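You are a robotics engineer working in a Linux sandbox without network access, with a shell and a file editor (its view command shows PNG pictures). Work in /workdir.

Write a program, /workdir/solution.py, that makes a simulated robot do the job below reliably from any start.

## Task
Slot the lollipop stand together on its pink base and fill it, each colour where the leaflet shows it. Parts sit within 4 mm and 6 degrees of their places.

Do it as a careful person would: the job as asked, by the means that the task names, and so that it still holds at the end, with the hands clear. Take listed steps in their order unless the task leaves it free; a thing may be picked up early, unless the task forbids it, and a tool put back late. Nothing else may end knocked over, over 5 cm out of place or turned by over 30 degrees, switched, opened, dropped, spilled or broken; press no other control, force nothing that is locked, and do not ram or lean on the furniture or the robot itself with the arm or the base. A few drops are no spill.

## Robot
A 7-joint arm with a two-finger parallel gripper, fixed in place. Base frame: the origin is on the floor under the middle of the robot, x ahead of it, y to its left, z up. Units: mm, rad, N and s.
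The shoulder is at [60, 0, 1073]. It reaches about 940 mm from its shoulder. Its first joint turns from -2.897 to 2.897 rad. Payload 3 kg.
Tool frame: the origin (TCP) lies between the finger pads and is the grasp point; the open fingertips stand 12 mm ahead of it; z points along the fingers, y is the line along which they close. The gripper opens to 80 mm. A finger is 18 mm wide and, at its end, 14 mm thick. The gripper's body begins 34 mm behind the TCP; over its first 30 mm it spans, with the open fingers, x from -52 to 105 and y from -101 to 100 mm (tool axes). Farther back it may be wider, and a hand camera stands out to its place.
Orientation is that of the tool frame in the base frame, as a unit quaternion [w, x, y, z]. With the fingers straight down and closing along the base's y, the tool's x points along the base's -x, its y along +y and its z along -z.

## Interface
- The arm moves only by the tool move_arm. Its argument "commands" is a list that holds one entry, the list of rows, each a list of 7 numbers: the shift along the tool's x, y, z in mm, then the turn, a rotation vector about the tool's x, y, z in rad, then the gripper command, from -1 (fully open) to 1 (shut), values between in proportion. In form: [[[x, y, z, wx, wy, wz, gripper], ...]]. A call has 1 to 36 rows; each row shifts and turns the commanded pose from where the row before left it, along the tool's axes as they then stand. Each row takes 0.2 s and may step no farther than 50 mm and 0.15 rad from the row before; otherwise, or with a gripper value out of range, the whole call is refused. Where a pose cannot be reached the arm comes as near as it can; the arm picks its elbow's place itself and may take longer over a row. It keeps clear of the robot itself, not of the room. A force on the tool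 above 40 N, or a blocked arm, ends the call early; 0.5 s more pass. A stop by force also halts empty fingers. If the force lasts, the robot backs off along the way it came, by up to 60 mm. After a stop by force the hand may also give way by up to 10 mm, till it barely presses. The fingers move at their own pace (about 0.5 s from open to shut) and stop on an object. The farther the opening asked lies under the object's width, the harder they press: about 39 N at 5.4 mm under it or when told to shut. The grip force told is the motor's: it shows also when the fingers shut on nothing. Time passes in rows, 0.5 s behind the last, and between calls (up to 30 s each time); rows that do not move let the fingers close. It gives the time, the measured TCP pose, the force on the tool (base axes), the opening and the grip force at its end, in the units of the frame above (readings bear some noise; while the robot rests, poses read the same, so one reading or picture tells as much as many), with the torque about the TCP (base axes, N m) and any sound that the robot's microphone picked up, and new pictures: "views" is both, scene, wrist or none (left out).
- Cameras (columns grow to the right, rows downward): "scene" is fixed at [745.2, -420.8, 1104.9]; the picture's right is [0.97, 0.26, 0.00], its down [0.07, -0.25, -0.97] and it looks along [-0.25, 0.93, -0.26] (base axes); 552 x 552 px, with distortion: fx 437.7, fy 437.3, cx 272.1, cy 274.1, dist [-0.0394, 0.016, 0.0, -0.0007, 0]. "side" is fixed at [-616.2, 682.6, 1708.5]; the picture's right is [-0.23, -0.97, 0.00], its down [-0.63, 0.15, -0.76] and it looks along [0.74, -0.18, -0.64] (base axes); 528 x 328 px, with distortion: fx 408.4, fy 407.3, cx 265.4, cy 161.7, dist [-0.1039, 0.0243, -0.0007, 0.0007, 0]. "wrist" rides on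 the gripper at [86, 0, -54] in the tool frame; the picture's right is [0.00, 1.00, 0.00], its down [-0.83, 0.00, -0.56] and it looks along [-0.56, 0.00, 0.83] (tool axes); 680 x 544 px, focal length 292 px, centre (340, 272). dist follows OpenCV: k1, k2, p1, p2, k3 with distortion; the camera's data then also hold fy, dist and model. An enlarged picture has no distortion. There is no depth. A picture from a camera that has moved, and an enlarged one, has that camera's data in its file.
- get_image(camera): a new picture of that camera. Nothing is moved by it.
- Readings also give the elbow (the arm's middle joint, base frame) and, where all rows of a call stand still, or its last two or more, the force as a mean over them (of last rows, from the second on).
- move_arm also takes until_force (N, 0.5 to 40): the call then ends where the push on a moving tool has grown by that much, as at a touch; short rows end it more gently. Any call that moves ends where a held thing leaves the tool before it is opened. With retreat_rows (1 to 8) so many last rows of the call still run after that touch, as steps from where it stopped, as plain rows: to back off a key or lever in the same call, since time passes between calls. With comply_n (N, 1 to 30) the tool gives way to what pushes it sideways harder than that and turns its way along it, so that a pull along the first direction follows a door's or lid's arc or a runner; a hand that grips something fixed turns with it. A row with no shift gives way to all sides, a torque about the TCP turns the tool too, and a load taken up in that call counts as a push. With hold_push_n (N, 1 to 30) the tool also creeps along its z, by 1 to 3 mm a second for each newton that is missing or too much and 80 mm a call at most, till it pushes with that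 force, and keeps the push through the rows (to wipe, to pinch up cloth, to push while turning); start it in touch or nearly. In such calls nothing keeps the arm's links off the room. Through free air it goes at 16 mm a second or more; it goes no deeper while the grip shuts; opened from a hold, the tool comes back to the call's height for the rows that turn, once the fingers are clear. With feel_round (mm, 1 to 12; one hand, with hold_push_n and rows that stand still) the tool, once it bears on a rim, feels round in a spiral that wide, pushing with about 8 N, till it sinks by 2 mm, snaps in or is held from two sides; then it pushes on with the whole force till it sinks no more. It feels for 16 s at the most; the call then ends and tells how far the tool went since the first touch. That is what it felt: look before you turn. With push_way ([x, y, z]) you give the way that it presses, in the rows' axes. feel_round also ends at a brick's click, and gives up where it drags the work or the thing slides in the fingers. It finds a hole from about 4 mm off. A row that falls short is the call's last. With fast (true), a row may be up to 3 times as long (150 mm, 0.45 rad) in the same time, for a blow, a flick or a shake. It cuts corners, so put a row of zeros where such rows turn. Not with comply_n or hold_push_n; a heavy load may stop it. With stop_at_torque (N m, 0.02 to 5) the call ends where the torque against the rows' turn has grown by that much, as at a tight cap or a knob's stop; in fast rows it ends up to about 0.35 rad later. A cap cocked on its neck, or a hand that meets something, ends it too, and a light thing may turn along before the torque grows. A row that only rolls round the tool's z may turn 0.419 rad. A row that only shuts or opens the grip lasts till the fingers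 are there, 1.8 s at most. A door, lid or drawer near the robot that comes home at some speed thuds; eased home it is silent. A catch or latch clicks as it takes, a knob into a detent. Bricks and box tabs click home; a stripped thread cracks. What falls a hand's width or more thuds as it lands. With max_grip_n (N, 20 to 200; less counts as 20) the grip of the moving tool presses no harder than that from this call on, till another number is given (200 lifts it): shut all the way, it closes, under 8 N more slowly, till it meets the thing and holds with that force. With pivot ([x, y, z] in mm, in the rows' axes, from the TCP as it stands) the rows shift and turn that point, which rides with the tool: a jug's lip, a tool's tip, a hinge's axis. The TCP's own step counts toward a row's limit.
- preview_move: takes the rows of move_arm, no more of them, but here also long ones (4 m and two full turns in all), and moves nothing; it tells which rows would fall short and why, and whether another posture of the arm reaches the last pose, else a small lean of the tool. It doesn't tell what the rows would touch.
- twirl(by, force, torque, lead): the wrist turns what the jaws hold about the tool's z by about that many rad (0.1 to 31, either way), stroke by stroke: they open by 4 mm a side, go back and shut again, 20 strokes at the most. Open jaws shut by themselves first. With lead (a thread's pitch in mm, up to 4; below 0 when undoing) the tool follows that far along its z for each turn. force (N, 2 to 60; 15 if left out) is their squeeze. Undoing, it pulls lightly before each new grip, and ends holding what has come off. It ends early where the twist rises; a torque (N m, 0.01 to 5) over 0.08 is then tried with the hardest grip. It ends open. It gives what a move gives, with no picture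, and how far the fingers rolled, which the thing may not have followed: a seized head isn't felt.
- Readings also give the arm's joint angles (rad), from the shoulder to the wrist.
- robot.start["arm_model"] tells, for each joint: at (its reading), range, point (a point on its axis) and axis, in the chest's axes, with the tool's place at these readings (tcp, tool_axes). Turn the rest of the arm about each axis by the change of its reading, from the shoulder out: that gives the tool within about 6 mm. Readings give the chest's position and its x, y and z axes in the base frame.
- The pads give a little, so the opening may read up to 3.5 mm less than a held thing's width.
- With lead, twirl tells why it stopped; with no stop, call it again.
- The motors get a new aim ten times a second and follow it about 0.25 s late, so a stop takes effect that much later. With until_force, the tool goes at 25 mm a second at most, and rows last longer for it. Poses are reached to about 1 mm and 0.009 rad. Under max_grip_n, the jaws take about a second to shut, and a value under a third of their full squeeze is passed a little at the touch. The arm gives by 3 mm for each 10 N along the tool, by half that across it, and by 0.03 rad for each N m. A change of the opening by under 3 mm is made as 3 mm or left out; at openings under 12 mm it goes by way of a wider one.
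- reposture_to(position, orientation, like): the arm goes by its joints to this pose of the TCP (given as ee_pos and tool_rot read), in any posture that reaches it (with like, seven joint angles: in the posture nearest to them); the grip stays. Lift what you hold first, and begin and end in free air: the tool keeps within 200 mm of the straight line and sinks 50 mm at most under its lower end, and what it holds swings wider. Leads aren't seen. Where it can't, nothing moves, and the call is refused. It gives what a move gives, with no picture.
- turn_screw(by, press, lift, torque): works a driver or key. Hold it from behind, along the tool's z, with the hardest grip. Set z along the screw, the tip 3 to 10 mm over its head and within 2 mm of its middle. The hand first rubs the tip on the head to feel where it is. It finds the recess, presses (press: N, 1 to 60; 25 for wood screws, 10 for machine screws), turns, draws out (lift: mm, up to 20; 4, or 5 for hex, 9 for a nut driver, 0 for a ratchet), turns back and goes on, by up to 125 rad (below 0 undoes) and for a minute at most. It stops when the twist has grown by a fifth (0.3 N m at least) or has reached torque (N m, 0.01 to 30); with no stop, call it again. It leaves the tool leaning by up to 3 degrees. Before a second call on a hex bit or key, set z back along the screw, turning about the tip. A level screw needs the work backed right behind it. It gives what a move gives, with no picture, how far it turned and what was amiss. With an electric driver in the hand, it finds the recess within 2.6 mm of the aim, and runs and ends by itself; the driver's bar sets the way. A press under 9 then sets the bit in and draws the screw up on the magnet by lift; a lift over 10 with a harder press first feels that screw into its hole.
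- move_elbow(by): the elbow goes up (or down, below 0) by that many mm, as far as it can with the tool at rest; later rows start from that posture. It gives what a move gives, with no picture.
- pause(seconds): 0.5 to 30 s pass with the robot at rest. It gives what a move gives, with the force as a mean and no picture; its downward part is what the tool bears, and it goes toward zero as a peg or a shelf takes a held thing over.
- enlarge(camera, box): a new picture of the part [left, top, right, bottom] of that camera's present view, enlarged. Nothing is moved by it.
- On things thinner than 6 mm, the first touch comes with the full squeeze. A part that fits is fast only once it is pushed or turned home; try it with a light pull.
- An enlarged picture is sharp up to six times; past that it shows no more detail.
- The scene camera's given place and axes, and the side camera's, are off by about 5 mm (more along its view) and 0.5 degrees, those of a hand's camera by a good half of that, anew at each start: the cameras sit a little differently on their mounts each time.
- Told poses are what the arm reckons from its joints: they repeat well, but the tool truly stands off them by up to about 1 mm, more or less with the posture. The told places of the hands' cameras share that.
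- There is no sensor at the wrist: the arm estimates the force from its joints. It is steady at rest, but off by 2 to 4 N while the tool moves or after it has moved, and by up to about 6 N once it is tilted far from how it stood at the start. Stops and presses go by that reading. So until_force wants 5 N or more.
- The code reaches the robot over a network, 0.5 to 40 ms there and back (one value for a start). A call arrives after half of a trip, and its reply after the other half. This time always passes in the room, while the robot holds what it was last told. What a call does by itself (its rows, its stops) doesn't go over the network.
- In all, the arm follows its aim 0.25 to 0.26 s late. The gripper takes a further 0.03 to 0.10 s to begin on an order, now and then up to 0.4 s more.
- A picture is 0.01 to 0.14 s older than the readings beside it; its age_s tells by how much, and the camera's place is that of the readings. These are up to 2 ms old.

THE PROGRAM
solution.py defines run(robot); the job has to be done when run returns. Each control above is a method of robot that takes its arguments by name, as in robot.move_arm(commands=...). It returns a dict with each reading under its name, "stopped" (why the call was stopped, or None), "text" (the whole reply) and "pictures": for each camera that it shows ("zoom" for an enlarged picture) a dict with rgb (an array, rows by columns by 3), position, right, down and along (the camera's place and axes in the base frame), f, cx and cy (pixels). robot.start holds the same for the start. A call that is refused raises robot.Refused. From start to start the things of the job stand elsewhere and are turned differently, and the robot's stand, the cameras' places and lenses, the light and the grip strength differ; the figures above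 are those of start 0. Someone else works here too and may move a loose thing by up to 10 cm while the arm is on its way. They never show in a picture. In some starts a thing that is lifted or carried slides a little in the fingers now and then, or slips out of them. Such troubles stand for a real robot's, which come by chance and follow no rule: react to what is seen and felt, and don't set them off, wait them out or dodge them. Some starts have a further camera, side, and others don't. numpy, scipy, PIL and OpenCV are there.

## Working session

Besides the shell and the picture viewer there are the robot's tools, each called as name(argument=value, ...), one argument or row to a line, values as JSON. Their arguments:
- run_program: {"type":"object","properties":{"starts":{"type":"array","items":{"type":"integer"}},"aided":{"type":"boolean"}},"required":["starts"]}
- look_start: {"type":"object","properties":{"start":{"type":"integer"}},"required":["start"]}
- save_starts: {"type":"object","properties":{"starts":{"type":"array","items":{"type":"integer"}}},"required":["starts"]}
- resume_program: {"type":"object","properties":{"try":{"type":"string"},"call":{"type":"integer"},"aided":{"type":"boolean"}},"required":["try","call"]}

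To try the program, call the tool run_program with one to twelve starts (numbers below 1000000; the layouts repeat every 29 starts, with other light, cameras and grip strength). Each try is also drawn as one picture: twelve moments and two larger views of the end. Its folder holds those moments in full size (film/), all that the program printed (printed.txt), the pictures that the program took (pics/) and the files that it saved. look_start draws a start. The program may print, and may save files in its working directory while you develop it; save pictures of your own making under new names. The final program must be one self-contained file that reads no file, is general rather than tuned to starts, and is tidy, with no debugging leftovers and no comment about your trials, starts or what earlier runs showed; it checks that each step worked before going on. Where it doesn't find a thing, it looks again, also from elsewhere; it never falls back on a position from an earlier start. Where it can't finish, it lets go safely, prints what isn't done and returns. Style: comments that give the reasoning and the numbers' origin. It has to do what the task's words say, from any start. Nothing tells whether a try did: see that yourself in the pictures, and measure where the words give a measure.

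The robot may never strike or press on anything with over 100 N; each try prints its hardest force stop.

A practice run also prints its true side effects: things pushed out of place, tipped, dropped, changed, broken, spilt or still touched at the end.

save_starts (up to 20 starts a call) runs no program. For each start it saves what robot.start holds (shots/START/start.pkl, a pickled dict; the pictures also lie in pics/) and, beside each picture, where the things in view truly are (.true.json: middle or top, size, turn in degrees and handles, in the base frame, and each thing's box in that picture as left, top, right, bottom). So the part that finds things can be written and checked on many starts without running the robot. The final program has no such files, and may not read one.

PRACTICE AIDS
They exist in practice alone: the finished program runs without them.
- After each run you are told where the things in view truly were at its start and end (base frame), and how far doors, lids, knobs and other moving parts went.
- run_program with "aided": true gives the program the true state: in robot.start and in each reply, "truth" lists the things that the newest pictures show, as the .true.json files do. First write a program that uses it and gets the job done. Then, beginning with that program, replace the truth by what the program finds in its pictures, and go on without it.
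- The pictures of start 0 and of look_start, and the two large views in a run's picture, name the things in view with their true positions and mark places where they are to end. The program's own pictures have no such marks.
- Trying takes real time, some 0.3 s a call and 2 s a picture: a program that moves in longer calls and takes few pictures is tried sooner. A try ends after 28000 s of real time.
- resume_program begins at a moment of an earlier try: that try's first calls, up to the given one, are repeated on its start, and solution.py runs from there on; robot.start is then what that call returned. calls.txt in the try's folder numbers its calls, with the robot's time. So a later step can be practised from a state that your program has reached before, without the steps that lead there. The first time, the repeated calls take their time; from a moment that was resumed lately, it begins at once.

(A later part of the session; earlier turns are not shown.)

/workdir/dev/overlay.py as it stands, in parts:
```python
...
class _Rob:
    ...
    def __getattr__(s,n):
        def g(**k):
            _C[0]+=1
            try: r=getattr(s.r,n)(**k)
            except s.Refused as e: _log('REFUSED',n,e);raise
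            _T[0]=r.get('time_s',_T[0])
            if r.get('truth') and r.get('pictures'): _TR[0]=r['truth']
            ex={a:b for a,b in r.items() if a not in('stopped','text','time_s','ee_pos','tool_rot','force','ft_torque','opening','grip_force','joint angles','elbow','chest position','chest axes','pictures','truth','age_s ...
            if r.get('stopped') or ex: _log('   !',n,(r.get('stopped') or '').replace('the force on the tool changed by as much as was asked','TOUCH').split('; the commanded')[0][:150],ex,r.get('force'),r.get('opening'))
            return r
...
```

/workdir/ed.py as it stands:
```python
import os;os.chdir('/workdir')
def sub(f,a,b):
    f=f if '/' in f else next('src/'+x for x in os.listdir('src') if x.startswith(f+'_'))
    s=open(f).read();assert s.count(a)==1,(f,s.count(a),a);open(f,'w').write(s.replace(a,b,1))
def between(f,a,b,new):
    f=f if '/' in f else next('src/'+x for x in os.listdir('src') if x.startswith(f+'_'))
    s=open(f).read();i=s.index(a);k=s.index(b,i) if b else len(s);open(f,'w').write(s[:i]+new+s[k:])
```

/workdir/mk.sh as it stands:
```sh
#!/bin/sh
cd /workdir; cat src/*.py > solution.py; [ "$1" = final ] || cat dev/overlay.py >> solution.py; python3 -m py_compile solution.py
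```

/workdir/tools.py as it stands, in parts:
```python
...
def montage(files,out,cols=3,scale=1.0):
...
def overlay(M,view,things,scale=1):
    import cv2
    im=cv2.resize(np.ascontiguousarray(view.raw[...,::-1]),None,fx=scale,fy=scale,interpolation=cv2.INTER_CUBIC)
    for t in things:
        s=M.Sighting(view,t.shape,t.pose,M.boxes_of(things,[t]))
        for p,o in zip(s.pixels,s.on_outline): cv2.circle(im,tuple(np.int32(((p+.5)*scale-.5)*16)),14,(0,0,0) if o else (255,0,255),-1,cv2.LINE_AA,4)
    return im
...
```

```bash
cd /workdir && cat src/f_arm.py src/g_planning.py src/h_stand.py
```

```text
# ---------------------------------------------------------------------------------------------------------------------
# Driving the robot
# ---------------------------------------------------------------------------------------------------------------------

class Arm:
    """The robot's controls in terms of poses. Rows add up on the commanded pose, so that is tracked here as aim."""

    def __init__(self, robot):
        self.robot, self.kinematics, self.camera = robot, Kinematics(robot.start), Camera()
        self.aim = np.eye(4)
        self.read(robot.start)
        self.width = self.opening

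    def read(self, reading):
        w, x, y, z = reading["tool_rot"]
        self.tool = shift(reading["ee_pos"]) @ turn(Rotation.from_quat([x, y, z, w]).as_rotvec())
        self.posture, self.opening = np.array(reading["joint angles"]), reading["opening"]
        self.force, self.stopped = np.array(reading["force"]), reading["stopped"]
        distance, angle = apart(self.aim, self.tool)
        self.short = bool(self.stopped) or distance > 4 or angle > 0.03
        if self.short:
            self.aim = self.tool

    def pass_through(self, poses, **options):
        """One row for each pose, and a last one in which the arm comes to rest."""
        grip = float(np.clip(1 - self.width / 40, -1, 1))
        for batch in np.array_split(poses, 1 + (len(poses) - 1) // 35):
            steps = [inv(a) @ b for a, b in zip([self.aim, *batch], [*batch, batch[-1]])]
            rows = [[*step[:3, 3].tolist(), *turn_of(step).tolist(), grip] for step in steps]
            reading = self.robot.move_arm(commands=[rows], **options)
            self.aim = batch[-1]
            self.read(reading)
            if self.short:
                break

    def move(self, goal, step=15, **options):
        """A straight move, in rows of step mm."""
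        distance, angle = apart(self.aim, goal)
        count = max(1, int(np.ceil(max(distance / step, angle / 0.08))))
        change = inv(self.aim) @ goal
        self.pass_through([self.aim @ shift(share * change[:3, 3]) @ turn(share * turn_of(change))
                           for share in np.linspace(0, 1, count + 1)[1:]], **options)

    def swing_through(self, postures):
        """Takes the tool along the curve that it makes when all joints turn evenly, at 3/4 of a row's limits."""
        if np.any(np.greater(apart(self.aim, self.tool), (1.5, 0.014))):  # more than the arm's own error: left by a stop
            self.aim = self.tool
        rows = []
        for first, last in zip([self.posture, *postures], postures):
            rough = self.kinematics.forward(np.linspace(first, last, 11))[0]
            pace = np.max([apart(a, b) for a, b in zip(rough, rough[1:])] / np.array([37, 0.11]))
            rows.extend(np.linspace(first, last, 2 + int(10 * pace))[1:])
        self.pass_through(self.kinematics.forward(rows)[0])

    def reposture(self, posture):
        """Rows leave the elbow to the arm, so it may have to be set. Where that is refused, it stays as it is."""
        goal = self.kinematics.forward(posture)[0][0]
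        x, y, z, w = Rotation.from_matrix(goal[:3, :3]).as_quat().tolist()
        with contextlib.suppress(self.robot.Refused):
            reading = self.robot.reposture_to(position=goal[:3, 3].tolist(), orientation=[w, x, y, z],
                                              like=posture.tolist())
            self.aim = goal
            self.read(reading)

    def set_fingers(self, width):
        self.width = min(width, 80)
        self.move(self.aim)

    def picture(self):
        return self.robot.get_image(camera="wrist")["pictures"]["wrist"]

    def view_of(self, picture):
        return View(picture, self.camera, moved(self.tool, [PALM, *finger_boxes(self.opening)]))

    def look(self):
        return self.view_of(self.picture())

    def look_closely(self, view, points):
        """An enlarged view of the points, from where the given view was taken."""
        pixels, size = view.project(points), np.array(view.rgb.shape[1::-1])
        low, high = np.clip(pixels.min(0) - [90, 35], 0, size - 60), np.clip(pixels.max(0) + [90, 35], 60, size)
        reply = self.robot.enlarge(camera="wrist", box=[int(bound) for bound in (*low, *high)])
        return self.view_of(reply["pictures"]["zoom"])

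    def balance_white(self):
        """Sets the camera's gains so that the white shanks of the open fingers come out grey."""
        view = self.look()
        shanks = np.array([[[10, s * (self.opening / 2 + out + back / 3), -back] for back in range(16, 30, 2)]
                           for s in (1, -1) for out in (8, 10, 12)])
        white = np.median(view.sample(view.project(carry(self.tool, shanks))), (0, 1))
        gains = self.camera.gains / white
        self.camera.gains = np.float32(gains / gains.min())


# ---------------------------------------------------------------------------------------------------------------------
# Planning grips and routes
# ---------------------------------------------------------------------------------------------------------------------

IMPOSSIBLE = 1000.0
STAND_OFF = 60.0  # the hand comes in and leaves along its fingers by this much
BALL_WIDTH, BALL_AHEAD = 26.0, 4.5  # a ball sinks into the pads' grooves; held this far out, the tips clear the table
ROBOT_STAND = [box(-130, 150, -100, 100, 0, 1000), box(-400, -130, -300, 300, 0, 2000)]  # column and camera pole


def crowding(room, least, ample):
    """A cost that grows as the room shrinks from ample to least."""
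    return np.where(room < least, IMPOSSIBLE, 3 * np.clip((ample - room) / (ample - least), 0, 1) ** 2)


def raised(pose, height):
    return shift(height * Z) @ pose


def backed(tool, distance=STAND_OFF):
    return tool @ shift(-distance * Z)


def spread_over(poses, balls):
    """Centres (poses, balls, 3) and radii of balls that ride with each of the poses."""
    poses = np.array(poses)
    return balls[:, :3] @ poses[:, :3, :3].transpose(0, 2, 1) + poses[:, None, :3, 3], balls[:, 3]


def tools_round(point, azimuth, tilts):
    """Tool poses at a point, from all sides, with the fingers closing along a level line."""
    return [shift(point) @ turn((azimuth + aside * DEG) * Z) @ turn(tilt * DEG * Y) @ DOWN
            for aside in range(0, 360, 15) for tilt in tilts]


def grips_to_fit(thing):
    """Cost, tool pose and width of each grip in which the hand camera sees what has to be slotted in."""
    if isinstance(thing.shape, Lollipop):
        # By the ball, the stick slanting towards the camera: its tip is then seen, and the hand keeps off the card.
        stick = -thing.pose[:3, 2]
        for tool in tools_round(thing.pose[:3, 3], heading(stick), range(-54, 55, 9)):
            x, y, z = stick @ tool[:3, :3]
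            slant = np.arctan2(x, z) / DEG
            if abs(y) < 0.55 and 30 < slant < 58:
                yield ((slant - 45) / 14) ** 2 + (y / 0.45) ** 2, backed(tool, BALL_AHEAD), BALL_WIDTH
        return
    if thing.shape is SIDE:  # by the two edges of its post, so that the camera faces the panel
        spots = [(cost, shift(POST_X, 0, SIDE_HEIGHT - depth) @ turn(s * np.pi / 2 * Z))
                 for s in (1, -1) for cost, depth in ((0, 26), (0.5, 17))]
        width, leans = POST_WIDTH, (0, 12, 24, 36, -12, -24)
    else:  # from above and off the middle, so that the camera looks down past the near end
        width, heights, offsets = ((RAIL_WIDTH, (15, 18), (28, 5, 50)) if thing.shape is RAIL
                                   else (CARD_THICKNESS, (CARD_HEIGHT - 20, CARD_HEIGHT - 10), (40, 60)))
        spots = [(abs(x - offsets[0]) / 30 + 0.5 * (z > heights[0]), turn(angle * Z) @ shift(-x, 0, z))
                 for x in offsets for z in heights for angle in (0, np.pi)]
        leans = (0, 12, 24, -12, -24)
    for (cost, spot), lean in itertools.product(spots, leans):
        tool = thing.pose @ spot @ DOWN @ turn(-lean * DEG * Y)
        if room_round(*spread_over([tool], HAND_BALLS), thing.boxes)[0] > 4:
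            yield cost + (lean / 30) ** 2, tool, width


def grips_to_shift(thing):
    """As above, for merely laying a thing elsewhere. Any grip on a lollipop will do that keeps off its frill."""
    if not isinstance(thing.shape, Lollipop):
        yield from grips_to_fit(thing)
        return
    stick = -thing.pose[:3, 2]
    for tool in tools_round(thing.pose[:3, 3], heading(stick), range(-48, 49, 12)):
        sideways, steepness = stick @ tool[:3, 1], -tool[2, 2]
        if abs(sideways) < 0.05:
            yield 4 + 6 * (1 - steepness), shift((STICK_START + 12) * stick) @ backed(tool, 6), 2 * STICK_RADIUS
        if abs(sideways) < 0.55:
            yield 2 * abs(sideways) + 3 * (1 - steepness), backed(tool, BALL_AHEAD), BALL_WIDTH
        else:  # with the very tips, one of which stays over the stick
            rolled = tool @ turn(-14 * DEG * np.sign(sideways) * X)
            if stick @ rolled[:3, 2] > 0.3:
                yield 4 + 3 * (1 - steepness), backed(rolled, 9.5), BALL_WIDTH


def alike_poses(shape, pose):
    """The poses in which a shape fills the same room."""
    count = 24 if isinstance(shape, Lollipop) else 1 if shape is SIDE else 2
    return [pose @ turn(2 * np.pi * k / count * Z) for k in range(count)]


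def nearest_alike(shape, pose, near):
    if isinstance(shape, Lollipop):
        return shift(pose[:3, 3]) @ swing(near[:3, 2], pose[:3, 2]) @ shift(-near[:3, 3]) @ near
    return min(alike_poses(shape, pose), key=lambda alike: apart(alike, near)[1])


class Reach(typing.NamedTuple):
    """How the hand takes or leaves a thing."""
    cost: float = IMPOSSIBLE
    tool: np.ndarray = None
    width: float = 0.0  # of the thing between the pads
    gap: float = 0.0  # of the open fingers
    rise: float = 0.0  # that lifts the thing clear of all else
    empty: np.ndarray = None  # posture from which the empty hand moves in
    laden: np.ndarray = None  # posture with the thing lifted


def cheapest(reaches):
    return sorted(reaches, key=lambda reach: reach.cost)


class Planner:
    """Plans over the scene's table, among the given things."""

    def __init__(self, kinematics, scene, things):
        self.kinematics, self.scene, self.things = kinematics, scene, things
        self.boxes, self.floor = ROBOT_STAND + boxes_of(things), scene.table_height

    def room(self, centres, radii):
        return np.minimum(room_round(centres, radii, self.boxes), (centres[..., 2] - radii).min(1) - self.floor)

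    def rise_for(self, shape, pose):
        rises = np.arange(40, 141, 10)
        rooms = self.room(*spread_over([raised(pose, rise) for rise in rises], shape.balls))
        return rises[np.argmax(rooms >= min(20, rooms.max()))] + shape.sag

    def for_hand(self, tool, width, rise, cost=0.0):
        """Weighs a pose of the hand alone. Its tips may come close to the table, whose height is known well."""
        way = [backed(tool, distance) for distance in (0, 12, 25, 40, STAND_OFF)]
        way += [raised(tool, height) for height in np.linspace(0, rise, 5)[1:]]
        cost += crowding(self.room(*spread_over(way, HAND_BALLS)).min(), 4, 16)
        reaches = [Reach()]
        for gap, risk in ((round(width + 14), 0), (round(width + 7), 1)) if cost < IMPOSSIBLE else ():
            fingers = room_round(*spread_over(way, hand_balls(gap)[len(HAND_BALLS):]), self.boxes).min()
            tips = min(pose[2, 3] - np.abs(pose[2, :3]) @ half for pose, half, _ in moved(tool, finger_boxes(gap)))
            risk += crowding(fingers, 0.5, 7) + crowding(tips - self.floor, -1, 1.5)
            reaches.append(Reach(cost + risk, tool, width, gap, rise))
            if risk < 1:
                break
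        return cheapest(reaches)[0]

    def for_arm(self, reach, near=None):
        """Adds the best posture of the arm, if need be one near a given posture, and its cost."""
        postures = self.kinematics.postures(reach.tool) if reach.cost < IMPOSSIBLE else []
        if len(postures):
            rooms = self.room(*self.kinematics.arm_balls(postures)[1:])
            costs = self.kinematics.strain(postures) + crowding(rooms, 8, 45)
            if near is not None:  # swinging the wrist over makes for a long carry
                costs += 0.3 * np.abs(postures[:, 4] - near[4])
            for index in np.argsort(costs)[:12:4]:
                empty, laden = (self.kinematics.follow(postures[index], end)
                                for end in (backed(reach.tool), raised(reach.tool, reach.rise)))
                if costs[index] < IMPOSSIBLE and empty is not None and laden is not None:
                    return reach._replace(cost=reach.cost + costs[index], empty=empty, laden=laden)
        return Reach()

    def delivery(self, shape, hold, width, goals, posture, bound=IMPOSSIBLE):
        """The best way to leave a thing at one of alike goals, given its pose in the tool frame."""
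        best, rise = Reach(), self.rise_for(shape, goals[0])
        for reach in cheapest(self.for_hand(goal @ inv(hold), width, rise) for goal in goals):
            if reach.cost < min(best.cost, bound):
                best = cheapest([best, self.for_arm(reach, posture)])[0]
        return best

    def picks(self, thing, grips):
        """The grips for which the hand has room. A thing that lies under another is taken only if need be."""
        lifted = spread_over([raised(thing.pose, height) for height in (3, 6, 10, 15)], thing.shape.balls)
        covered = room_round(*lifted, boxes_of(t for t in self.things if isinstance(t.shape, Part))).min() < -1.5
        rise = self.rise_for(thing.shape, thing.pose)
        return cheapest(self.for_hand(tool, width, rise, cost + 3 * covered) for cost, tool, width in grips)

    def transfer(self, thing, picks, goals, bound=IMPOSSIBLE):
        """The best of the picks for bringing the thing to a goal, with the cost of the whole."""
        best = Reach()
        for pick in picks:
            pick = self.for_arm(pick) if pick.cost < bound else pick
            if pick.cost < bound:
                hold = inv(pick.tool) @ thing.pose
                drop = self.delivery(thing.shape, hold, pick.width, goals, pick.laden, bound - pick.cost)
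                total = pick.cost + drop.cost
                if total < bound:
                    best, bound = pick._replace(cost=total), total - 0.3  # a smaller gain is not worth the search
        return best

    def fitting(self, thing, goal):
        return self.transfer(thing, self.picks(thing, grips_to_fit(thing)), alike_poses(thing.shape, goal))

    def free_spots(self, thing):
        """Cost and pose of unlike ways for the thing to lie on the table in easy reach, the roomy and near ones first."""
        flat = shift(*-thing.pose[:2, 3], 0) @ lying(thing, self.floor)
        spots = [shift(self.kinematics.shoulder * [1, 1, 0] + radius * level(azimuth * DEG)) @ turn(yaw * DEG * Z) @ flat
                 for radius in range(380, 760, 45) for azimuth in range(-150, 150, 5) for yaw in range(0, 360, 45)]
        spots = np.array([spot for spot in spots if self.scene.from_edge(spot[:3, 3]) > 55
                          and min(map(self.scene.from_edge, carry(spot, thing.shape.feet))) > 45])
        rooms = room_round(*spread_over(spots, thing.shape.balls), self.boxes)
        costs = crowding(rooms, 15, 55) + norm(spots[:, :3, 3] - thing.pose[:3, 3], axis=1) / 300
        while costs.min() < IMPOSSIBLE:
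            best = np.argmin(costs)
            yield costs[best], spots[best]
            unlike = np.abs(spots - spots[best])
            costs[(unlike[:, :3, :3].max((1, 2)) < 0.1) & (unlike[:, :3, 3].max(1) < 80)] = IMPOSSIBLE

    def shifting(self, thing, goal, later):
        """The pick and the spot for laying a thing where the later planner can best take it for its goal."""
        picks = cheapest(self.for_arm(pick) for pick in self.picks(thing, grips_to_shift(thing)))[:12]
        least, best = IMPOSSIBLE, (Reach(), None)
        for cost, spot in itertools.islice(later.free_spots(thing), 60):
            if picks[0].cost + cost + 2.5 > least:  # leaving it and taking it again cost that much at best
                break
            cost += min(later.fitting(Thing(thing.shape, spot), goal).cost, 8)  # at worst it is shifted once more
            pick = self.transfer(thing, picks, [spot], least - cost)
            if pick.cost + cost < least:
                least, best = pick.cost + cost, (pick, spot)
        return best

    def rooms_along(self, postures, balls):
        """The room round arm, hand and load at every 10 mm or so of moves from each posture to the next."""
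        ends = spread_over(self.kinematics.forward(postures)[0], balls)[0]
        counts = 2 + norm(np.diff(ends, axis=0), axis=2).max(1) // 10
        dense = np.vstack([np.linspace(a, b, int(count)) for a, b, count in zip(postures, postures[1:], counts)])
        tools, centres, radii = self.kinematics.arm_balls(dense)
        return np.minimum(self.room(*spread_over(tools, balls)), self.room(centres, radii))

    def route(self, start, goal, balls):
        """Legs, each of postures, from start to goal: straight up, round the shoulder as low as is clear, and down."""
        bend_to, shoulder = self.kinematics.bend_to, self.kinematics.shoulder
        ends = self.kinematics.forward([start, goal])[0][:, :3, 3] - shoulder
        count = 2 + int(np.abs(goal - start).max() / 0.4)
        radii, azimuths, heights = (np.linspace(*pair, count) for pair in (norm(ends[:, :2], axis=1), heading(ends.T),
                                                                           ends[:, 2]))
        cramped = [max(0, 25 - self.rooms_along([end, end], balls)[0]) for end in (start, goal)]
        best_room, best = 6, None
        for rise in (None, 0, 30, 60, 90, 130, 180, 240):
            points = np.c_[radii * np.cos(azimuths), radii * np.sin(azimuths),
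                           heights if rise is None else np.full(count, heights.max() + rise)]
            across = bend_to(np.linspace(start, goal, count), shoulder + points)
            up, down = ([posture, *bend_to(np.tile(posture, (4, 1)), shoulder + np.linspace(end, point, 5)[1:])]
                        for posture, end, point in zip((start, goal), ends, points[[0, -1]]))
            room = min(self.rooms_along(leg, balls).min() + excused
                       for leg, excused in zip((up, down, across), (*cramped, 0)))
            if room > best_room:
                best_room, best = room, [up, *(across[k:k + 3] for k in range(0, count - 1, 2)), down[::-1]]
            if room > 18:
                break
        if best is None:
            raise Retry("there is no clear way")
        return [leg[1:] for leg in best if norm(leg[-1] - leg[0]) > 0.002]


# ---------------------------------------------------------------------------------------------------------------------
# The stand. Its frame is the base's: seen from the front, x runs to the right and y to the back.
# ---------------------------------------------------------------------------------------------------------------------

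SLOT_FLOOR = BASE_HEIGHT - SLOT_DEPTH


class Place:
    """Where a part belongs, the places that bear it, and the thing that sits there."""

    def __init__(self, name, shape, pose, bearers):
        self.name, self.shape, self.pose, self.bearers, self.thing = name, shape, pose, bearers, None


class Stand:
    def __init__(self, base, rows):
        """places are in the order of the leaflet's steps."""
        self.base, self.rest = base, base.pose
        sides = [Place(name + " side", SIDE, shift(x, 0, SLOT_FLOOR) @ turn(np.pi / 2 * Z), [])
                 for name, x in (("left", -SLOT_X), ("right", SLOT_X))]
        rails = [Place(name + " rail", RAIL, shift(0, y, SLOT_FLOOR + height - RAIL_NOTCH), sides)
                 for name, (y, height) in zip(("back", "front"), SEATS)]
        card = Place("header card", CARD, shift(0, FORK_X, SLOT_FLOOR + FORK_FLOOR - CARD_NOTCH), sides)
        holes = [Place(f"{colour} lollipop in the {rail.name}", LOLLIPOPS[colour],
                       rail.pose @ shift(x, 0, RAIL_HEIGHT - HOLE_DEPTH + STICK_END), [rail])
                 for rail, row in zip(rails, rows) for x, colour in zip(HOLE_XS, row)]
        self.places = [*sides, *rails[::-1], card, *holes]  # the low rail first: it spaces the sides for the high one

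    @property
    def things(self):
        return [self.base] + [place.thing for place in self.places if place.thing]

    def due(self, place):
        """The pose that a part has in a stand without play."""
        return self.base.pose @ place.pose

    def opening(self, place):
        """The pose in which a part meets its bearers as they stand: a side can lean by 4 degrees in its slot."""
        due = self.due(place)
        foot = carry(due, place.shape.feet.mean(0) + RAIL_NOTCH * Z)
        offsets = [carry(bearer.thing.pose @ inv(self.due(bearer)), foot) - foot for bearer in place.bearers]
        return shift(np.mean(offsets, 0) * [1, 1, 0]) @ due if offsets else due

    def empty(self):
        return [place for place in self.places if not place.thing]

    def coming(self, place):
        """Stand-ins for the parts that will have been added by the time this place is filled."""
        return [Thing(other.shape, self.due(other)) for other in self.empty()[:self.empty().index(place)]]

    def leaning(self):
        """The places of sides that lean by over a degree. From 2.4 degrees on they no longer right themselves."""
        return [place for place in self.places if place.shape is SIDE and place.thing
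                and abs(place.thing.pose[:3, 2] @ self.base.pose[:3, 0]) > 1.2 * DEG]

    def shift_to(self, pose):
        change = pose @ inv(self.base.pose)
        for thing in self.things:
            thing.pose = change @ thing.pose

    def fit(self, views, scene):
        """Brings the poses of base, sides and rails up to date. False if the stand is not seen where it was."""
        self.shift_to(self.rest)
        places = [place for place in self.places if place.thing and place.shape in (SIDE, RAIL)]
        frame = [self.base] + [place.thing for place in places]
        whole = np.array([1.5, 1.5, 1, 0.003, 0.003, 0.008])

        def arrange(values):
            base = self.rest @ shift((values[:6] * whole)[:3]) @ turn((values[:6] * whole)[3:])
            return [base] + [base @ place.pose @ (shift(0.4 * a, 0.3 * b, 0) @ turn(0.03 * c * X) if place.shape is SIDE
                                                  else shift(1.5 * a, 0.5 * b, 0.4 * c))
                             for place, (a, b, c) in zip(places, values[6:].reshape(-1, 3))]

        fit = Fit([thing.shape for thing in frame], views, arrange, 3 + 3 * len(frame), boxes_of(scene.things, frame))
        if fit.share > 0.5:
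            self.shift_to(fit.pose)
            for thing, pose in zip(frame, fit.poses):
                thing.pose = pose
        return fit.share > 0.5

    def find(self, views, scene):
        """Looks for the stand all about the place where it stood."""
        first = self.rest
        tops = scene.plan(views, BASE_HEIGHT).matches(["pink"], rectangle(236, 156), rectangle(276, 196))
        for guess in [first] + [nearest_alike(BASE, raised(top, -BASE_HEIGHT), first) for top in tops[:1]]:
            self.shift_to(guess)
            self.rest = fit_things(self.things, views, (6, 6, 0.3), (0.001, 0.001, 0.05),
                                   boxes_of(scene.things, self.things)).pose
            if self.fit(views, scene):
                return
        self.rest = first
        self.shift_to(first)

    def sits(self, place, views, scene):
        """Whether a part that was let go has its feet home and leans only by its play. None if it is not seen well."""
        thing = place.thing
        fit = fit_things([thing], views, 2, 0.04, boxes_of(scene.things, [thing]))
        if scene.gone(thing, fit.pose, views) or (fit.samples > 60 and fit.share < 0.35):
            return False
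        if not fit.good:
            return None
        goal, thing.pose = nearest_alike(place.shape, self.opening(place), fit.pose), fit.pose
        off = np.abs(carry(fit.pose, place.shape.feet) - carry(goal, place.shape.feet))
        return bool(np.all(off < np.maximum([4, 4, 0], place.shape.home)) and apart(fit.pose, goal)[1] < 12 * DEG)
```

```bash
cd /workdir && cat src/i_job.py; cat tools.py cr.py show.py
```

```text
# ---------------------------------------------------------------------------------------------------------------------
# The job
# ---------------------------------------------------------------------------------------------------------------------

TOUCH = 9.0  # N; the force reading is off by up to 4 N on the move
AWKWARD = 4.5  # a dearer grip than this is so cramped that the thing is better laid elsewhere first
PATIENCE = 30  # steps without a further place being filled


class Job:
    def __init__(self, robot):
        self.arm, self.scene, self.stand = Arm(robot), Scene(), None
        self.held, self.hold = None, None  # the thing in the hand and its pose in the tool frame
        self.pick, self.origin = None, None  # how and from what pose it was taken
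        self.trouble = None  # the last Retry, until things have been looked at again
        self.way_is_clear = self.approved = False

    def planner(self, but=(), also=()):
        things = [thing for thing in (*self.scene.things, *also) if thing not in (*but, self.held)]
        return Planner(self.arm.kinematics, self.scene, things)

    @property
    def base(self):
        return self.scene.all(BASE)[0]

    def loose(self, shape):
        return [thing for thing in self.scene.all(shape) if thing not in self.stand.things]

    # Moving ----------------------------------------------------------------------------------------------------------

    def check_hold(self):
        if self.held:
            self.held.pose = self.arm.tool @ self.hold
            if self.arm.opening < 0.4 * self.pick.width:
                lost, self.held = self.held, None
                self.scene.things.remove(lost)
                raise Retry(f"the {lost.shape.name} has slipped out")

    def move(self, goal, **options):
        self.arm.move(goal, **options)
        self.check_hold()

    def travel(self, posture):
        balls = hand_balls(round(self.arm.opening))
        if self.held:
            load = self.held.shape.balls
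            sagging = inv(self.arm.tool) @ raised(self.held.pose, -self.held.shape.sag)
            balls = np.vstack([balls, np.c_[carry(sagging, load[:, :3]), load[:, 3]]])
        for leg in self.planner().route(self.arm.posture, posture, balls):
            self.arm.swing_through(leg)
            if not self.arm.stopped and (self.arm.short or np.abs(self.arm.posture - leg[-1]).max() > 0.35):
                self.arm.reposture(leg[-1])
            self.check_hold()
            if self.arm.short:
                raise Retry("the arm was stopped on its way")

    # Looking ---------------------------------------------------------------------------------------------------------

    def look_down(self, point, yaw=0, tilt=0.1):
        """A list of one view of a point, or of none. It is taken from over shoulder height, above all on a table."""
        shoulder, planner = self.arm.kinematics.shoulder, self.planner()
        out = (point - shoulder) * [1, 1, 0]
        for radius in np.arange(np.clip(norm(out), 520, 850), 400, -40):
            tool = (shift(shoulder + radius * unit(out) + 30 * Z) @ turn((heading(out) + yaw * DEG) * Z)
                    @ shift((330 * tilt - 150) * X) @ turn(tilt * Y) @ DOWN)  # the point is then in mid picture
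            reach = planner.for_arm(planner.for_hand(backed(tool, -STAND_OFF), 66, 0))
            if reach.cost < AWKWARD:
                self.travel(reach.empty)
                return [self.arm.look()]
        return []

    def look_round(self, point):
        """Views of a point from the left, from above and from the right."""
        return self.look_down(point, -80, 0.2) + self.look_down(point, 0, 0.5) + self.look_down(point, 80, 0.2)

    def beside(self, point, degrees, radius=600):
        """A point at a handy distance from the shoulder, that much further round it."""
        shoulder = self.arm.kinematics.shoulder
        return shoulder + radius * level(heading(point - shoulder) + degrees * DEG)

    def find_base(self):
        """Turns from where the hand is until the base is seen, and learns the camera's place and the table from it."""
        first = self.arm.tool[:3, 3]
        for aside in (0, 30, 60, -30, 90, -60, 120, -90, -120):
            for eye, direction in base_rays(self.look_down(self.beside(first, aside))):
                middle = eye + 400 * direction / max(-direction[2], 0.3)  # at about a table's height
                self.arm.balance_white()  # again, since the fingers take on some of the colour of what is under them
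                views = [view for aside in (-50, -25, 0, 25) for view in self.look_down(self.beside(middle, aside))]
                views += self.look_round(middle)
                rays = base_rays(views)
                middle = meeting_point(rays) if len(rays) > 1 else middle
                for top in Plan(views, middle, 200, middle[2]).matches(["pink"], rectangle(236, 156),
                                                                       rectangle(276, 196))[:1]:
                    base = Thing(BASE, raised(top, -BASE_HEIGHT))
                    for _ in range(2):
                        fit = calibrate(self.arm.camera, base, views)
                        base.pose = fit.pose
                    if fit.good:
                        self.scene.things, self.scene.table_height = [base], base.pose[2, 3]
                        self.scene.table_outline = Plan(views, middle, 900, base.pose[2, 3]).table_outline()
                        return views
                    self.arm.camera.offset = np.eye(4)
        raise Stuck("the pink base was not found")

    def complete_scene(self, views):
        """Finds what is not known yet, looking from further places for as long as something is missing."""
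        self.scene.find_missing(views)
        for aside, radius in ((-25, 700), (20, 700), (-50, 600), (0, 500), (45, 600), (0, 850)):
            if not self.scene.missing():
                break
            views = views[-3:] + self.look_round(self.beside(self.base.middle, aside, radius))
            self.scene.find_missing(views)

    def survey(self):
        self.arm.set_fingers(80)
        self.arm.balance_white()
        views = self.find_base()
        self.complete_scene(views)
        for leaflet in self.scene.all(LEAFLET):
            rows = read_leaflet(leaflet, views) or read_leaflet(leaflet, self.look_round(carry(leaflet.pose, 150 * X)))
            if rows:
                self.choose_front()
                self.stand = Stand(self.base, rows)
                return
        raise Stuck("the leaflet could not be read")

    def choose_front(self):
        """The base is the same both ways round. The stand faces the arm, and failing that the lollipops."""
        sweets = np.mean([thing.middle for thing in self.scene.things if isinstance(thing.shape, Lollipop)], 0)
        front = unit(self.arm.kinematics.shoulder - self.base.middle) + 0.6 * unit(sweets - self.base.middle)
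        self.base.pose = min(alike_poses(BASE, self.base.pose), key=lambda pose: pose[:3, 1] @ front)

    def look_again(self):
        """Forgets whatever is no longer where it was, and finds it anew."""
        self.arm.set_fingers(80)
        views = self.trouble.views + self.look_round(self.arm.tool[:3, 3])
        if not self.stand.fit(views, self.scene):
            views += self.look_round(self.base.middle)
            self.stand.find(views, self.scene)
        for thing in [thing for thing in self.scene.things if thing not in self.stand.things]:
            fit = fit_things([thing], views, 2, 0.02, boxes_of(self.scene.things, [thing]))
            if self.scene.gone(thing, thing.pose, views) or (fit.samples > 60 and not fit.good):
                self.scene.things.remove(thing)
        self.complete_scene(views)
        self.trouble, self.way_is_clear = None, False

    def fit_stand(self, views):
        if not self.stand.fit(views, self.scene):
            raise Retry("the stand is not where it was")

    def fit_held(self, view, just_taken=False):
        """Measures the thing's pose in the hand, if it is seen. Along the pads it can slide and pivot, but not across."""
        shape, tool, screens = self.held.shape, self.arm.tool, boxes_of(self.scene.things, [self.held])
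        by_ball = self.pick.width == BALL_WIDTH  # a ball turns every way, but cannot go far and still be held
        turns = np.array([0.04] * 3 if by_ball else [0.01, 0.03, 0.01])

        def fit_from(pose, doubt, view=view):
            along = 2 * (min(doubt, 0.75) if by_ball else doubt)
            deeper = 0.1 * along if shape is CARD else along  # seen edge on, the card shows little of how deep it is
            return fit_things([Thing(shape, pose)], [view], (along, 1, deeper), turns * doubt, screens, tool)

        fit = fit_from(self.held.pose, 1 if just_taken else 0.15)
        if fit.support < 0.7:
            down = unit(carry(turn(-turn_of(tool)), -Z) * [1, 0, 1])
            guesses = np.array([tool @ shift(slide * down) @ turn(pivot * DEG * Y) @ self.hold
                                for slide in range(0, 9 if by_ball else 41, 4) for pivot in range(-60, 61, 3)])
            filled = colour_share([view], np.array([carry(pose, shape.inside) for pose in guesses]), shape.colour, [])
            guesses = guesses[2::6] if by_ball else [*guesses[20::82], *guesses[np.argsort(-filled)[:24:2]]]
            fits = [fit_from(self.held.pose, 1)] + [fit_from(fit_from(pose, 3).pose, 1) for pose in guesses]
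            slid = max(fits, key=lambda other: other.good * (other.support + other.closeness))
            if slid.good and slid.support > (max(0.7, fit.support + 0.15) if fit.good else 0.55):
                fit = slid
        if fit.good and by_ball:  # how far off its tip is has to be told from sizes, so a pixel's error counts
            close = self.arm.look_closely(view, carry(fit.pose, [BALL_RADIUS * Z, -STICK_END * Z]))
            fit = max(fit_from(fit.pose, 0.5, close), fit, key=lambda other: other.good and other.support > 0.55)
        if fit.good:
            self.held.pose, self.hold = fit.pose, inv(tool) @ fit.pose
        return fit.good

    # Taking and leaving ----------------------------------------------------------------------------------------------

    def take(self, thing, pick):
        self.arm.set_fingers(pick.gap)
        self.travel(pick.empty)
        tool = pick.tool
        for distance in (20, 0):  # it may be moved at any time, so it is looked at before each leg
            view = self.arm.look()
            fit = self.scene.locate(thing, [view], (2.5, 2.5, 0.7), (0.015, 0.015, 0.04))
            if fit.support < 0.7:
                fit = max(fit, self.scene.locate(thing, [view], 4, 0.08), key=lambda fit: fit.closeness * fit.good)
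            change = fit.pose @ inv(thing.pose)
            if not fit.good or self.scene.gone(thing, fit.pose, [view]):
                self.move(backed(tool))
                raise Retry(f"the {thing.shape.name} is not where it was", view)
            tool = shift(carry(change, tool[:3, 3])) @ turn(turn_of(change) * Z) @ shift(-tool[:3, 3]) @ tool
            thing.pose = fit.pose
            self.move(backed(tool, distance), step=5, until_force=TOUCH)
            if apart(self.arm.tool, backed(tool, distance))[0] > 4:
                self.move(backed(tool))
                raise Retry(f"something is in the way to the {thing.shape.name}")
        self.arm.set_fingers(0)
        if abs(self.arm.opening - pick.width) > min(4, 0.6 * pick.width):
            self.arm.set_fingers(pick.gap)
            self.move(backed(tool))
            raise Retry(f"the fingers missed the {thing.shape.name}")
        self.held, self.hold, self.pick, self.origin = thing, inv(self.arm.tool) @ thing.pose, pick, thing.pose
        self.move(raised(self.arm.aim, pick.rise), step=8)
        gripped = inv(self.hold)[:3, 3]
        self.fit_held(self.arm.look(), just_taken=True)
        if norm(carry(self.hold, gripped)) > (4 if thing.shape is CARD else 9):
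            self.leave_at(self.origin, pick.gap)
            raise Retry(f"the {thing.shape.name} has slid in the fingers")

    def release(self, gap):
        self.held.pose, self.held = self.arm.tool @ self.hold, None
        self.arm.set_fingers(self.arm.opening + 0.3)  # takes the squeeze off before the pads part from it
        self.arm.set_fingers(gap)
        self.move(backed(self.arm.aim), step=8)

    def bring_over(self, pose):
        """Carries the held thing to above a pose, and sets the hand anew if it slides. Gives the reach and a view."""
        shape = self.held.shape
        for _ in range(4):
            feet = carry(self.hold, shape.feet)
            drop = self.planner().delivery(shape, self.hold, self.pick.width, alike_poses(shape, pose), self.arm.posture)
            if drop.cost >= IMPOSSIBLE:
                break
            self.travel(drop.laden)
            view = self.arm.look()
            self.fit_held(view)
            if norm(carry(self.hold, shape.feet) - feet, axis=1).max() < 8:
                return drop, view
        return None, None

    def leave_at(self, spot, gap):
        tool = nearest_alike(self.held.shape, spot, self.held.pose) @ inv(self.hold)
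        self.move(raised(tool, max(0, self.arm.tool[2, 3] - tool[2, 3])))
        self.move(tool, step=3, until_force=TOUCH)
        self.release(gap)

    def put_down(self, *spots):
        """Sets the held thing down: at a given spot if that can be done, else at a free one or where it came from."""
        free = () if self.held.shape in (SIDE, CARD) else itertools.islice(self.planner().free_spots(self.held), 40)
        for spot in itertools.chain(spots, (spot for _, spot in free), [self.origin]):
            drop, _ = self.bring_over(spot)
            if drop:
                return self.leave_at(spot, drop.gap)
        raise Stuck(f"there is no room for the {self.held.shape.name}")

    # Slotting in -----------------------------------------------------------------------------------------------------

    def misfit(self, goal):
        """How far each foot of the held thing is from its place."""
        return carry(self.held.pose, self.held.shape.feet) - carry(goal, self.held.shape.feet)

    def goal_of(self, place):
        return nearest_alike(place.shape, self.stand.opening(place), self.held.pose)

    def sight(self):
        """Measures the held thing and the stand in one picture, so that the camera's errors cancel."""
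        view = self.arm.look()
        if not self.fit_held(view):
            raise Retry(f"the {self.held.shape.name} is not seen in the hand")
        self.fit_stand([view])

    def hover(self, place, aside):
        """Brings the feet just over their place. The hand turns only in steps of half a degree, so that comes first."""
        lift = shift(aside * np.cross(Z, self.arm.tool[:3, 1]) + (place.shape.entry + 4) * Z)
        for _ in range(3):
            self.move(lift @ self.goal_of(place) @ inv(self.hold), step=8)
            self.sight()
            above = lift @ self.goal_of(place)
            uneven = np.ptp(self.misfit(above), axis=0).max()
            if uneven < 1.5 and np.all(np.less(apart(self.held.pose, above), (5, 1.5 * DEG))):
                break
        for _ in range(3):
            off = self.misfit(above).mean(0)
            if np.all(np.abs(off) < [0.55, 0.55, 1.5]):
                break
            self.move(shift(-off) @ self.arm.aim, step=5)

    def lower(self, place):
        """Goes down until something is felt, and tells how high over its place each foot then is."""
        self.move(raised(self.arm.aim, -self.misfit(self.goal_of(place))[:, 2].mean() - 6), step=2, until_force=TOUCH)
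        self.sight()
        return self.misfit(self.goal_of(place))[:, 2]

    def seat(self, place):
        drop, view = self.bring_over(self.stand.due(place))
        if not drop:
            raise Retry(f"the grip does not suit the {place.name}")
        self.fit_stand([view])
        for aside in (0, 1, -1, 2, -2):  # along the line of sight, where a picture tells least
            self.hover(place, aside * place.shape.play)
            heights = self.lower(place)
            if -4 < heights.max() < place.shape.home:
                break
            self.move(raised(self.arm.aim, place.shape.entry + 4 - heights.min()))
        else:
            self.move(raised(self.arm.aim, drop.rise - place.shape.entry))
            raise Retry(f"the {place.name} does not go in")
        tool = raised(self.arm.tool, 0.3)  # takes the strain off it
        if isinstance(place.shape, Lollipop):  # its hole has 4.5 degrees of play: it is leant back, not left to topple
            pivot = shift(carry(self.held.pose, (HOLE_DEPTH / 2 - STICK_END) * Z))
            leaning = (self.base.pose @ turn(-4 * DEG * X))[:3, 2]
            tool = pivot @ swing(self.held.pose[:3, 2], leaning) @ inv(pivot) @ tool
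        self.move(tool, step=2)
        place.thing = self.held
        self.release(drop.gap)
        place.thing.pose = nearest_alike(place.shape, place.thing.pose, self.stand.due(place))
        views = [self.arm.look()]
        if not (self.stand.fit(views, self.scene) and self.stand.sits(place, views, self.scene)):
            self.inspect()

    def straighten(self, place):
        """Stands a side up between the fingers. They stop 2 mm short of it, since letting go of a grip can tip it."""
        due, planner, reaches = self.stand.due(place), self.planner(), []
        for angle, roll, lean in itertools.product((0, 180), range(-30, 31, 15), range(-48, 49, 16)):
            slant = np.sin(abs(roll) * DEG)  # a far side is reached only with the fingers slanting across it
            pads = (due @ shift(POST_X, 0, SIDE_HEIGHT - 11 - 12 * slant) @ turn(angle * DEG * Z) @ DOWN
                    @ turn(roll * DEG * X) @ turn(lean * DEG * Y))
            reach = planner.for_hand(backed(pads, 3), 30 + 50 * slant, 0, (lean / 30) ** 2 + 6 * slant)
            reaches.append(planner.for_arm(reach, self.arm.posture))
        reach = cheapest(reaches)[0]
        if reach.cost >= IMPOSSIBLE:
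            raise Stuck(f"the {place.name} leans and cannot be reached")
        self.arm.set_fingers(reach.gap)
        self.travel(reach.empty)
        self.move(reach.tool, step=5, until_force=TOUCH)
        x, y, z = np.abs(due[:3, 1] @ reach.tool[:3, :3])
        self.arm.set_fingers((10 + 18 * (x + z)) / y)  # leaves 10 mm between the nearest corners of the 18 mm pads
        self.arm.robot.pause(seconds=1)
        self.arm.set_fingers(reach.gap)
        self.move(backed(reach.tool))
        self.fit_stand([self.arm.look()])

    # The steps -------------------------------------------------------------------------------------------------------

    def lay_elsewhere(self, thing, place):
        """Lays a thing where it can be taken when its place's turn has come. False if no way to do so is found."""
        pick, spot = self.planner([thing]).shifting(thing, self.stand.due(place),
                                                    self.planner([thing], self.stand.coming(place)))
        if spot is not None:
            self.take(thing, pick)
            self.put_down(spot)
        return spot is not None

    def clear_the_way(self):
        """Goes through the job in thought. What the growing stand would put out of reach is laid elsewhere now."""
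        used = []
        for place in self.stand.empty():
            goal, coming = self.stand.due(place), self.stand.coming(place)
            costs = {thing: self.planner([thing, *used], coming).fitting(thing, goal).cost
                     for thing in self.loose(place.shape) if thing not in used}
            for thing in sorted(costs, key=costs.get)[:1]:
                used.append(thing)
                if costs[thing] > AWKWARD and place.shape not in (SIDE, CARD):
                    self.lay_elsewhere(thing, place)
        self.way_is_clear = True

    def fill(self, place):
        picks = {thing: self.planner([thing]).fitting(thing, self.stand.due(place))
                 for thing in self.loose(place.shape)}
        if not picks:
            raise Retry(f"no {place.shape.name} is to be seen")
        thing = min(picks, key=lambda thing: picks[thing].cost)
        if picks[thing].cost < IMPOSSIBLE:
            self.take(thing, picks[thing])
            self.seat(place)
        elif not any(self.lay_elsewhere(thing, place) for thing in picks):
            raise Stuck(f"the {place.shape.name} cannot be reached")

    def inspect(self):
        """Looks at the stand from all round. A part that bears others sits right if they do."""
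        self.arm.set_fingers(80)
        views = self.look_round(self.base.middle)
        self.fit_stand(views)
        filled = [place for place in self.stand.places if place.thing]
        for place in filled:
            if not any(place in other.bearers for other in filled) and self.stand.sits(place, views, self.scene) is False:
                place.thing = None
                raise Retry(f"the {place.name} does not sit right", *views)

    def step(self):
        if self.held:
            self.put_down()
        elif not self.stand:
            self.survey()
        elif self.trouble:
            self.look_again()
        elif self.stand.leaning():
            self.straighten(self.stand.leaning()[0])
        elif not self.way_is_clear:
            self.clear_the_way()
        elif self.stand.empty():
            self.fill(self.stand.empty()[0])
        else:
            self.inspect()
            self.approved = not self.stand.leaning()

    def do(self):
        fewest, steps = np.inf, 0
        while not self.approved:
            try:
                self.step()
            except Retry as trouble:
                print("Trying again:", trouble)
                self.trouble = trouble
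            left = len(self.stand.empty()) if self.stand else np.inf
            fewest, steps = (left, 0) if left < fewest else (fewest, steps + 1)
            if steps > PATIENCE:
                raise Stuck("the same step keeps failing")

    def let_go(self):
        """Sets down what is held, by touch where it is if there is no better way, and takes the hand clear."""
        with contextlib.suppress(Retry, Stuck):
            if self.held:
                self.put_down()
        with contextlib.suppress(Retry):
            if self.held:
                lowest = carry(self.held.pose, self.held.shape.balls[:, :3])[:, 2].min()
                self.move(raised(self.arm.aim, self.scene.table_height - lowest), step=5, until_force=TOUCH)
                self.release(self.pick.gap)


def run(robot):
    job = Job(robot)
    try:
        job.do()
    except (Stuck, robot.Refused) as trouble:
        job.let_go()
        undone = [place.name for place in job.stand.empty() + job.stand.leaning()] if job.stand else ["everything"]
        print(f"Not finished: {trouble}. Not in place: {', '.join(undone) or 'nothing, as far as was seen'}.")
import pickle,json,glob,numpy as np
def truth(s):
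    th={}
    for f in sorted(glob.glob(f'/workdir/shots/{s}/pics/*.true.json')):
        for t in json.load(open(f))['things']:
            th[(t['name'],tuple(t.get('centre',t.get('top',[]))))]=t
    return [t for k,t in sorted(th.items())]
def start(s):
    return pickle.load(open(f'/workdir/shots/{s}/start.pkl','rb'))
def montage(files,out,cols=3,scale=1.0):
    import cv2
    ims=[cv2.imread(f) if isinstance(f,str) else f for f in files]
    ims=[cv2.resize(i,None,fx=scale,fy=scale,interpolation=cv2.INTER_AREA if scale<1 else cv2.INTER_CUBIC) if scale!=1 else i for i in ims]
    h=max(i.shape[0] for i in ims);w=max(i.shape[1] for i in ims)
    cols=min(cols,len(ims))
    W=np.zeros((h*((len(ims)+cols-1)//cols),w*cols,3),np.uint8)
    for k,i in enumerate(ims): W[(k//cols)*h:(k//cols)*h+i.shape[0],(k%cols)*w:(k%cols)*w+i.shape[1]]=i
    cv2.imwrite(out,W)
def proj(P,X):
    d=np.asarray(X,float)-P['position'];z=d@P['along']
    return np.stack([P['cx']+P['f']*(d@P['right'])/z,P['cy']+P['f']*(d@P['down'])/z],-1)
def rectify(P,o,a,b,ra,rb,k,grid=10):
    import cv2
    A,B=np.meshgrid(np.arange(ra[0],ra[1],1/k),np.arange(rb[1],rb[0],-1/k))
    uv=(proj(P,o+A[...,None]*a+B[...,None]*b)-.5).astype(np.float32)
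    im=cv2.remap(P['rgb'][...,::-1].copy(),uv[...,0],uv[...,1],cv2.INTER_CUBIC)
    if grid:
        ov=im.copy()
        for x in range(int(np.ceil(ra[0]/grid))*grid,int(ra[1]),grid):
            u=int(round((x-ra[0])*k));cv2.line(ov,(u,0),(u,im.shape[0]),(255,0,0),1)
            if x%(2*grid)==0:
                for t in(im,ov):cv2.putText(t,str(x),(u-8,10),0,.35,(0,255,255),1)
        for y in range(int(np.ceil(rb[0]/grid))*grid,int(rb[1]),grid):
            v=int(round((rb[1]-y)*k));cv2.line(ov,(0,v),(im.shape[1],v),(255,0,0),1)
            if y%(2*grid)==0:
                for t in(im,ov):cv2.putText(t,str(y),(0,v+3),0,.35,(0,255,255),1)
        im=cv2.addWeighted(im,.75,ov,.25,0)
    return im
def ld(f): return pickle.load(open(f,'rb'))
def src(parts='abcde'):
    return ''.join(open(f).read() for f in sorted(glob.glob('/workdir/src/*.py')) if f.split('/')[-1][0] in parts)
def load(parts='abcdefghij'):
    import importlib,sys
    open('/tmp/sol_mod.py','w').write(src(parts));sys.path.insert(0,'/tmp');return importlib.import_module('sol_mod')
def overlay(M,view,things,scale=1):
    import cv2
    im=cv2.resize(np.ascontiguousarray(view.raw[...,::-1]),None,fx=scale,fy=scale,interpolation=cv2.INTER_CUBIC)
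    for t in things:
        s=M.Sighting(view,t.shape,t.pose,M.boxes_of(things,[t]))
        for p,o in zip(s.pixels,s.on_outline): cv2.circle(im,tuple(np.int32(((p+.5)*scale-.5)*16)),14,(0,0,0) if o else (255,0,255),-1,cv2.LINE_AA,4)
    return im
def run_dir(s): return sorted(glob.glob(f'/workdir/runs/*_start{s}'))[-1] if '_' not in str(s) else f'/workdir/runs/{s}'
def logged(M,s,n):
    import cv2
    D=ld(f'{run_dir(s)}/v{n:03d}.pkl');cam=M.Camera();cam.gains,cam.offset=D['gains'],D['offset']
    v=M.View(dict(D['pic'],rgb=cv2.imdecode(D['png'],1)),cam,M.moved(D['tool'],[M.PALM]+M.finger_boxes(D['opening'])))
    sh={x.name:x for x in [M.BASE,M.SIDE,M.RAIL,M.CARD,M.HOLDER,M.BLOCK,M.LEAFLET,*M.LOLLIPOPS.values()]}
    th=[M.Thing(sh[a],p) for a,p,h in D['things']];D['held']=next((t for t,x in zip(th,D['things']) if x[2]),None)
    return v,th,D
def job_from(M,s,n):
    v,th,D=logged(M,s,n)
    class R: start=globals()['start'](0);Refused=Exception
    j=M.Job(R);j.scene.things=th;j.scene.table_height=D['h'];j.scene.table_outline=D['outline']
    j.arm.posture=D['posture'];j.arm.tool=j.arm.aim=D['tool'];j.arm.camera=v.camera;j.arm.opening=D['opening']
    j.stand=M.Stand(j.base,(['green','red','yellow'],['red','yellow','green']))
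    for p in j.stand.places:
        for t in j.scene.all(p.shape):
            if M.norm(t.middle-M.Thing(p.shape,j.stand.due(p)).middle)<10 and t is not D['held']: p.thing=t
    if D['held']: j.held=D['held'];j.hold=M.inv(D['tool'])@j.held.pose
    return j,v,D
import sys;from tools import *
import cv2
M=load();ims=[]
for a in sys.argv[1:]:
    p=a.split(':');v,th,D=logged(M,p[0],int(p[1].rstrip('rh')))
    x0,y0,x1,y1,sc=map(float,p[2].split(',')) if len(p)>2 else (0,0,999,999,1)
    im=overlay(M,v,[] if p[1][-1]=='r' else [D['held']] if p[1][-1]=='h' else th,sc)[int(y0*sc):int(y1*sc),int(x0*sc):int(x1*sc)].copy();cv2.putText(im,p[0]+':'+p[1],(5,20),0,.7,(0,255,255),2);ims.append(im)
h=max(i.shape[0] for i in ims);cv2.imwrite('v/m.png',np.hstack([np.pad(i,((0,h-i.shape[0]),(0,4),(0,0))) for i in ims]))
import sys;from tools import *
import cv2
M=load();s=sys.argv[1];ims=[];sc=1.0
for a in sys.argv[2:]:
    if a.startswith('x'): sc=float(a[1:]);continue
    v,th,D=logged(M,s,int(a.rstrip('r')));im=overlay(M,v,[] if a.endswith('r') else th,sc);cv2.putText(im,a,(5,20),0,.7,(0,255,255),2);ims.append(im)
montage(ims,'v/m.png',max(1,int(2100/(680*sc))))
```

```bash
cd /workdir && python3 - <<'E'
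from ed import *
sub('dev/overlay.py',"a!='taken' and","a not in('taken','stops so far') and")
E
cat /tmp/w.py; head -c 1500 runs/026_start6/log.txt; ls runs/026_start6 runs/026_start6/film | head -40; python3 -c "
from tools import *
montage(['shots/%d/pics/000_side.png'%s for s in (0,1,2,3,4,5,6,7,8,9) if glob.glob('shots/%d/pics/000_side.png'%s)],'v/m.png',3,1.2)"
```

```text
import sys;sys.path.insert(0,'/workdir')
from tools import *
np.set_printoptions(precision=1,suppress=True,linewidth=200)
M=load();from sol_mod import *
for s,n,k,w in ((13,34,2,30),(14,77,5,26),(14,86,5,26)):
    j,v,D=job_from(M,s,n);j.pick=Reach(width=w);p=j.stand.places[k]
    drop=j.planner().delivery(j.held.shape,j.hold,w,alike_poses(j.held.shape,j.stand.due(p)),j.arm.posture);print(s,drop.cost,j.arm.posture,drop.laden)
    ra=Planner.rooms_along
    def f(self,P,b):
        r=ra(self,P,b);print('   ',len(P),r.min().round(),r.argmin(),len(r),self.kinematics.forward(P)[0][:,2,3]);return r
    Planner.rooms_along=f
    j.arm.swing_through=None
    try: j.travel(drop.laden)
    except Exception as e: print(e)
    Planner.rooms_along=ra
for s,n,c,k in ((12,12,'red',8),(15,30,'green',10),('022_start1',None,None,None)):
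    if n is None: continue
    j,v,D=job_from(M,s,n)
    for t in j.loose(LOLLIPOPS[c]):
        pl=j.planner([t]);ps=cheapest(pl.for_arm(p) for p in pl.picks(t,grips_to_shift(t)))[:4]
        print(s,t.pose[:3,3],[(round(float(p.cost),1),p.gap,p.tool is not None and (-t.pose[:3,2]@p.tool[:3,:3])) for p in ps])
    1 c2   PRINT Trying again: there is no clear way
    2 c4   PRINT Trying again: there is no clear way
    3 c6   PRINT Trying again: there is no clear way
    5 c8   PRINT Trying again: there is no clear way
    6 c10  PRINT Trying again: there is no clear way
    7 c12  PRINT Trying again: there is no clear way
    8 c14  PRINT Trying again: there is no clear way
   10 c16  PRINT Trying again: there is no clear way
   11 c18  PRINT Trying again: there is no clear way
   12 c20  PRINT Trying again: there is no clear way
   13 c22  PRINT Trying again: there is no clear way
   14 c24  PRINT Trying again: there is no clear way
   16 c26  PRINT Trying again: there is no clear way
   17 c28  PRINT Trying again: there is no clear way
   18 c30  PRINT Trying again: there is no clear way
   19 c32  PRINT Trying again: there is no clear way
   21 c34  PRINT Trying again: there is no clear way
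   22 c36  PRINT Trying again: there is no clear way
   23 c38  PRINT Trying again: there is no clear way
   24 c40  PRINT Trying again: there is no clear way
   25 c42  PRINT Trying again: there is no clear way
   27 c44  PRINT Trying again: there is no clear way
   28 c46  PRINT Trying again: there is no clear way
   29 c48  PRINT Trying again: there is no clear way
   30 c50  PRINT Trying again: there is no clear way
   32 c52  PRINT Trying again: there is no clear way
   33 c54  PRINT Trying again: there is no clear way
   34 c56  PRINT Trying again: there is no clear way
   35 c58  PRINTruns/026_start6:
calls.txt
film
film.png
log.txt
pics
printed.txt
solution.py
v001.pkl
v002.pkl
v003.pkl
v004.pkl
v005.pkl
v006.pkl
v007.pkl
v008.pkl
v009.pkl
v010.pkl
v011.pkl
v012.pkl
v013.pkl
v014.pkl
v015.pkl
v016.pkl
v017.pkl
v018.pkl
v019.pkl
v020.pkl
v021.pkl
v022.pkl
v023.pkl
v024.pkl
v025.pkl
v026.pkl
v027.pkl
v028.pkl
v029.pkl
v030.pkl
v031.pkl
```

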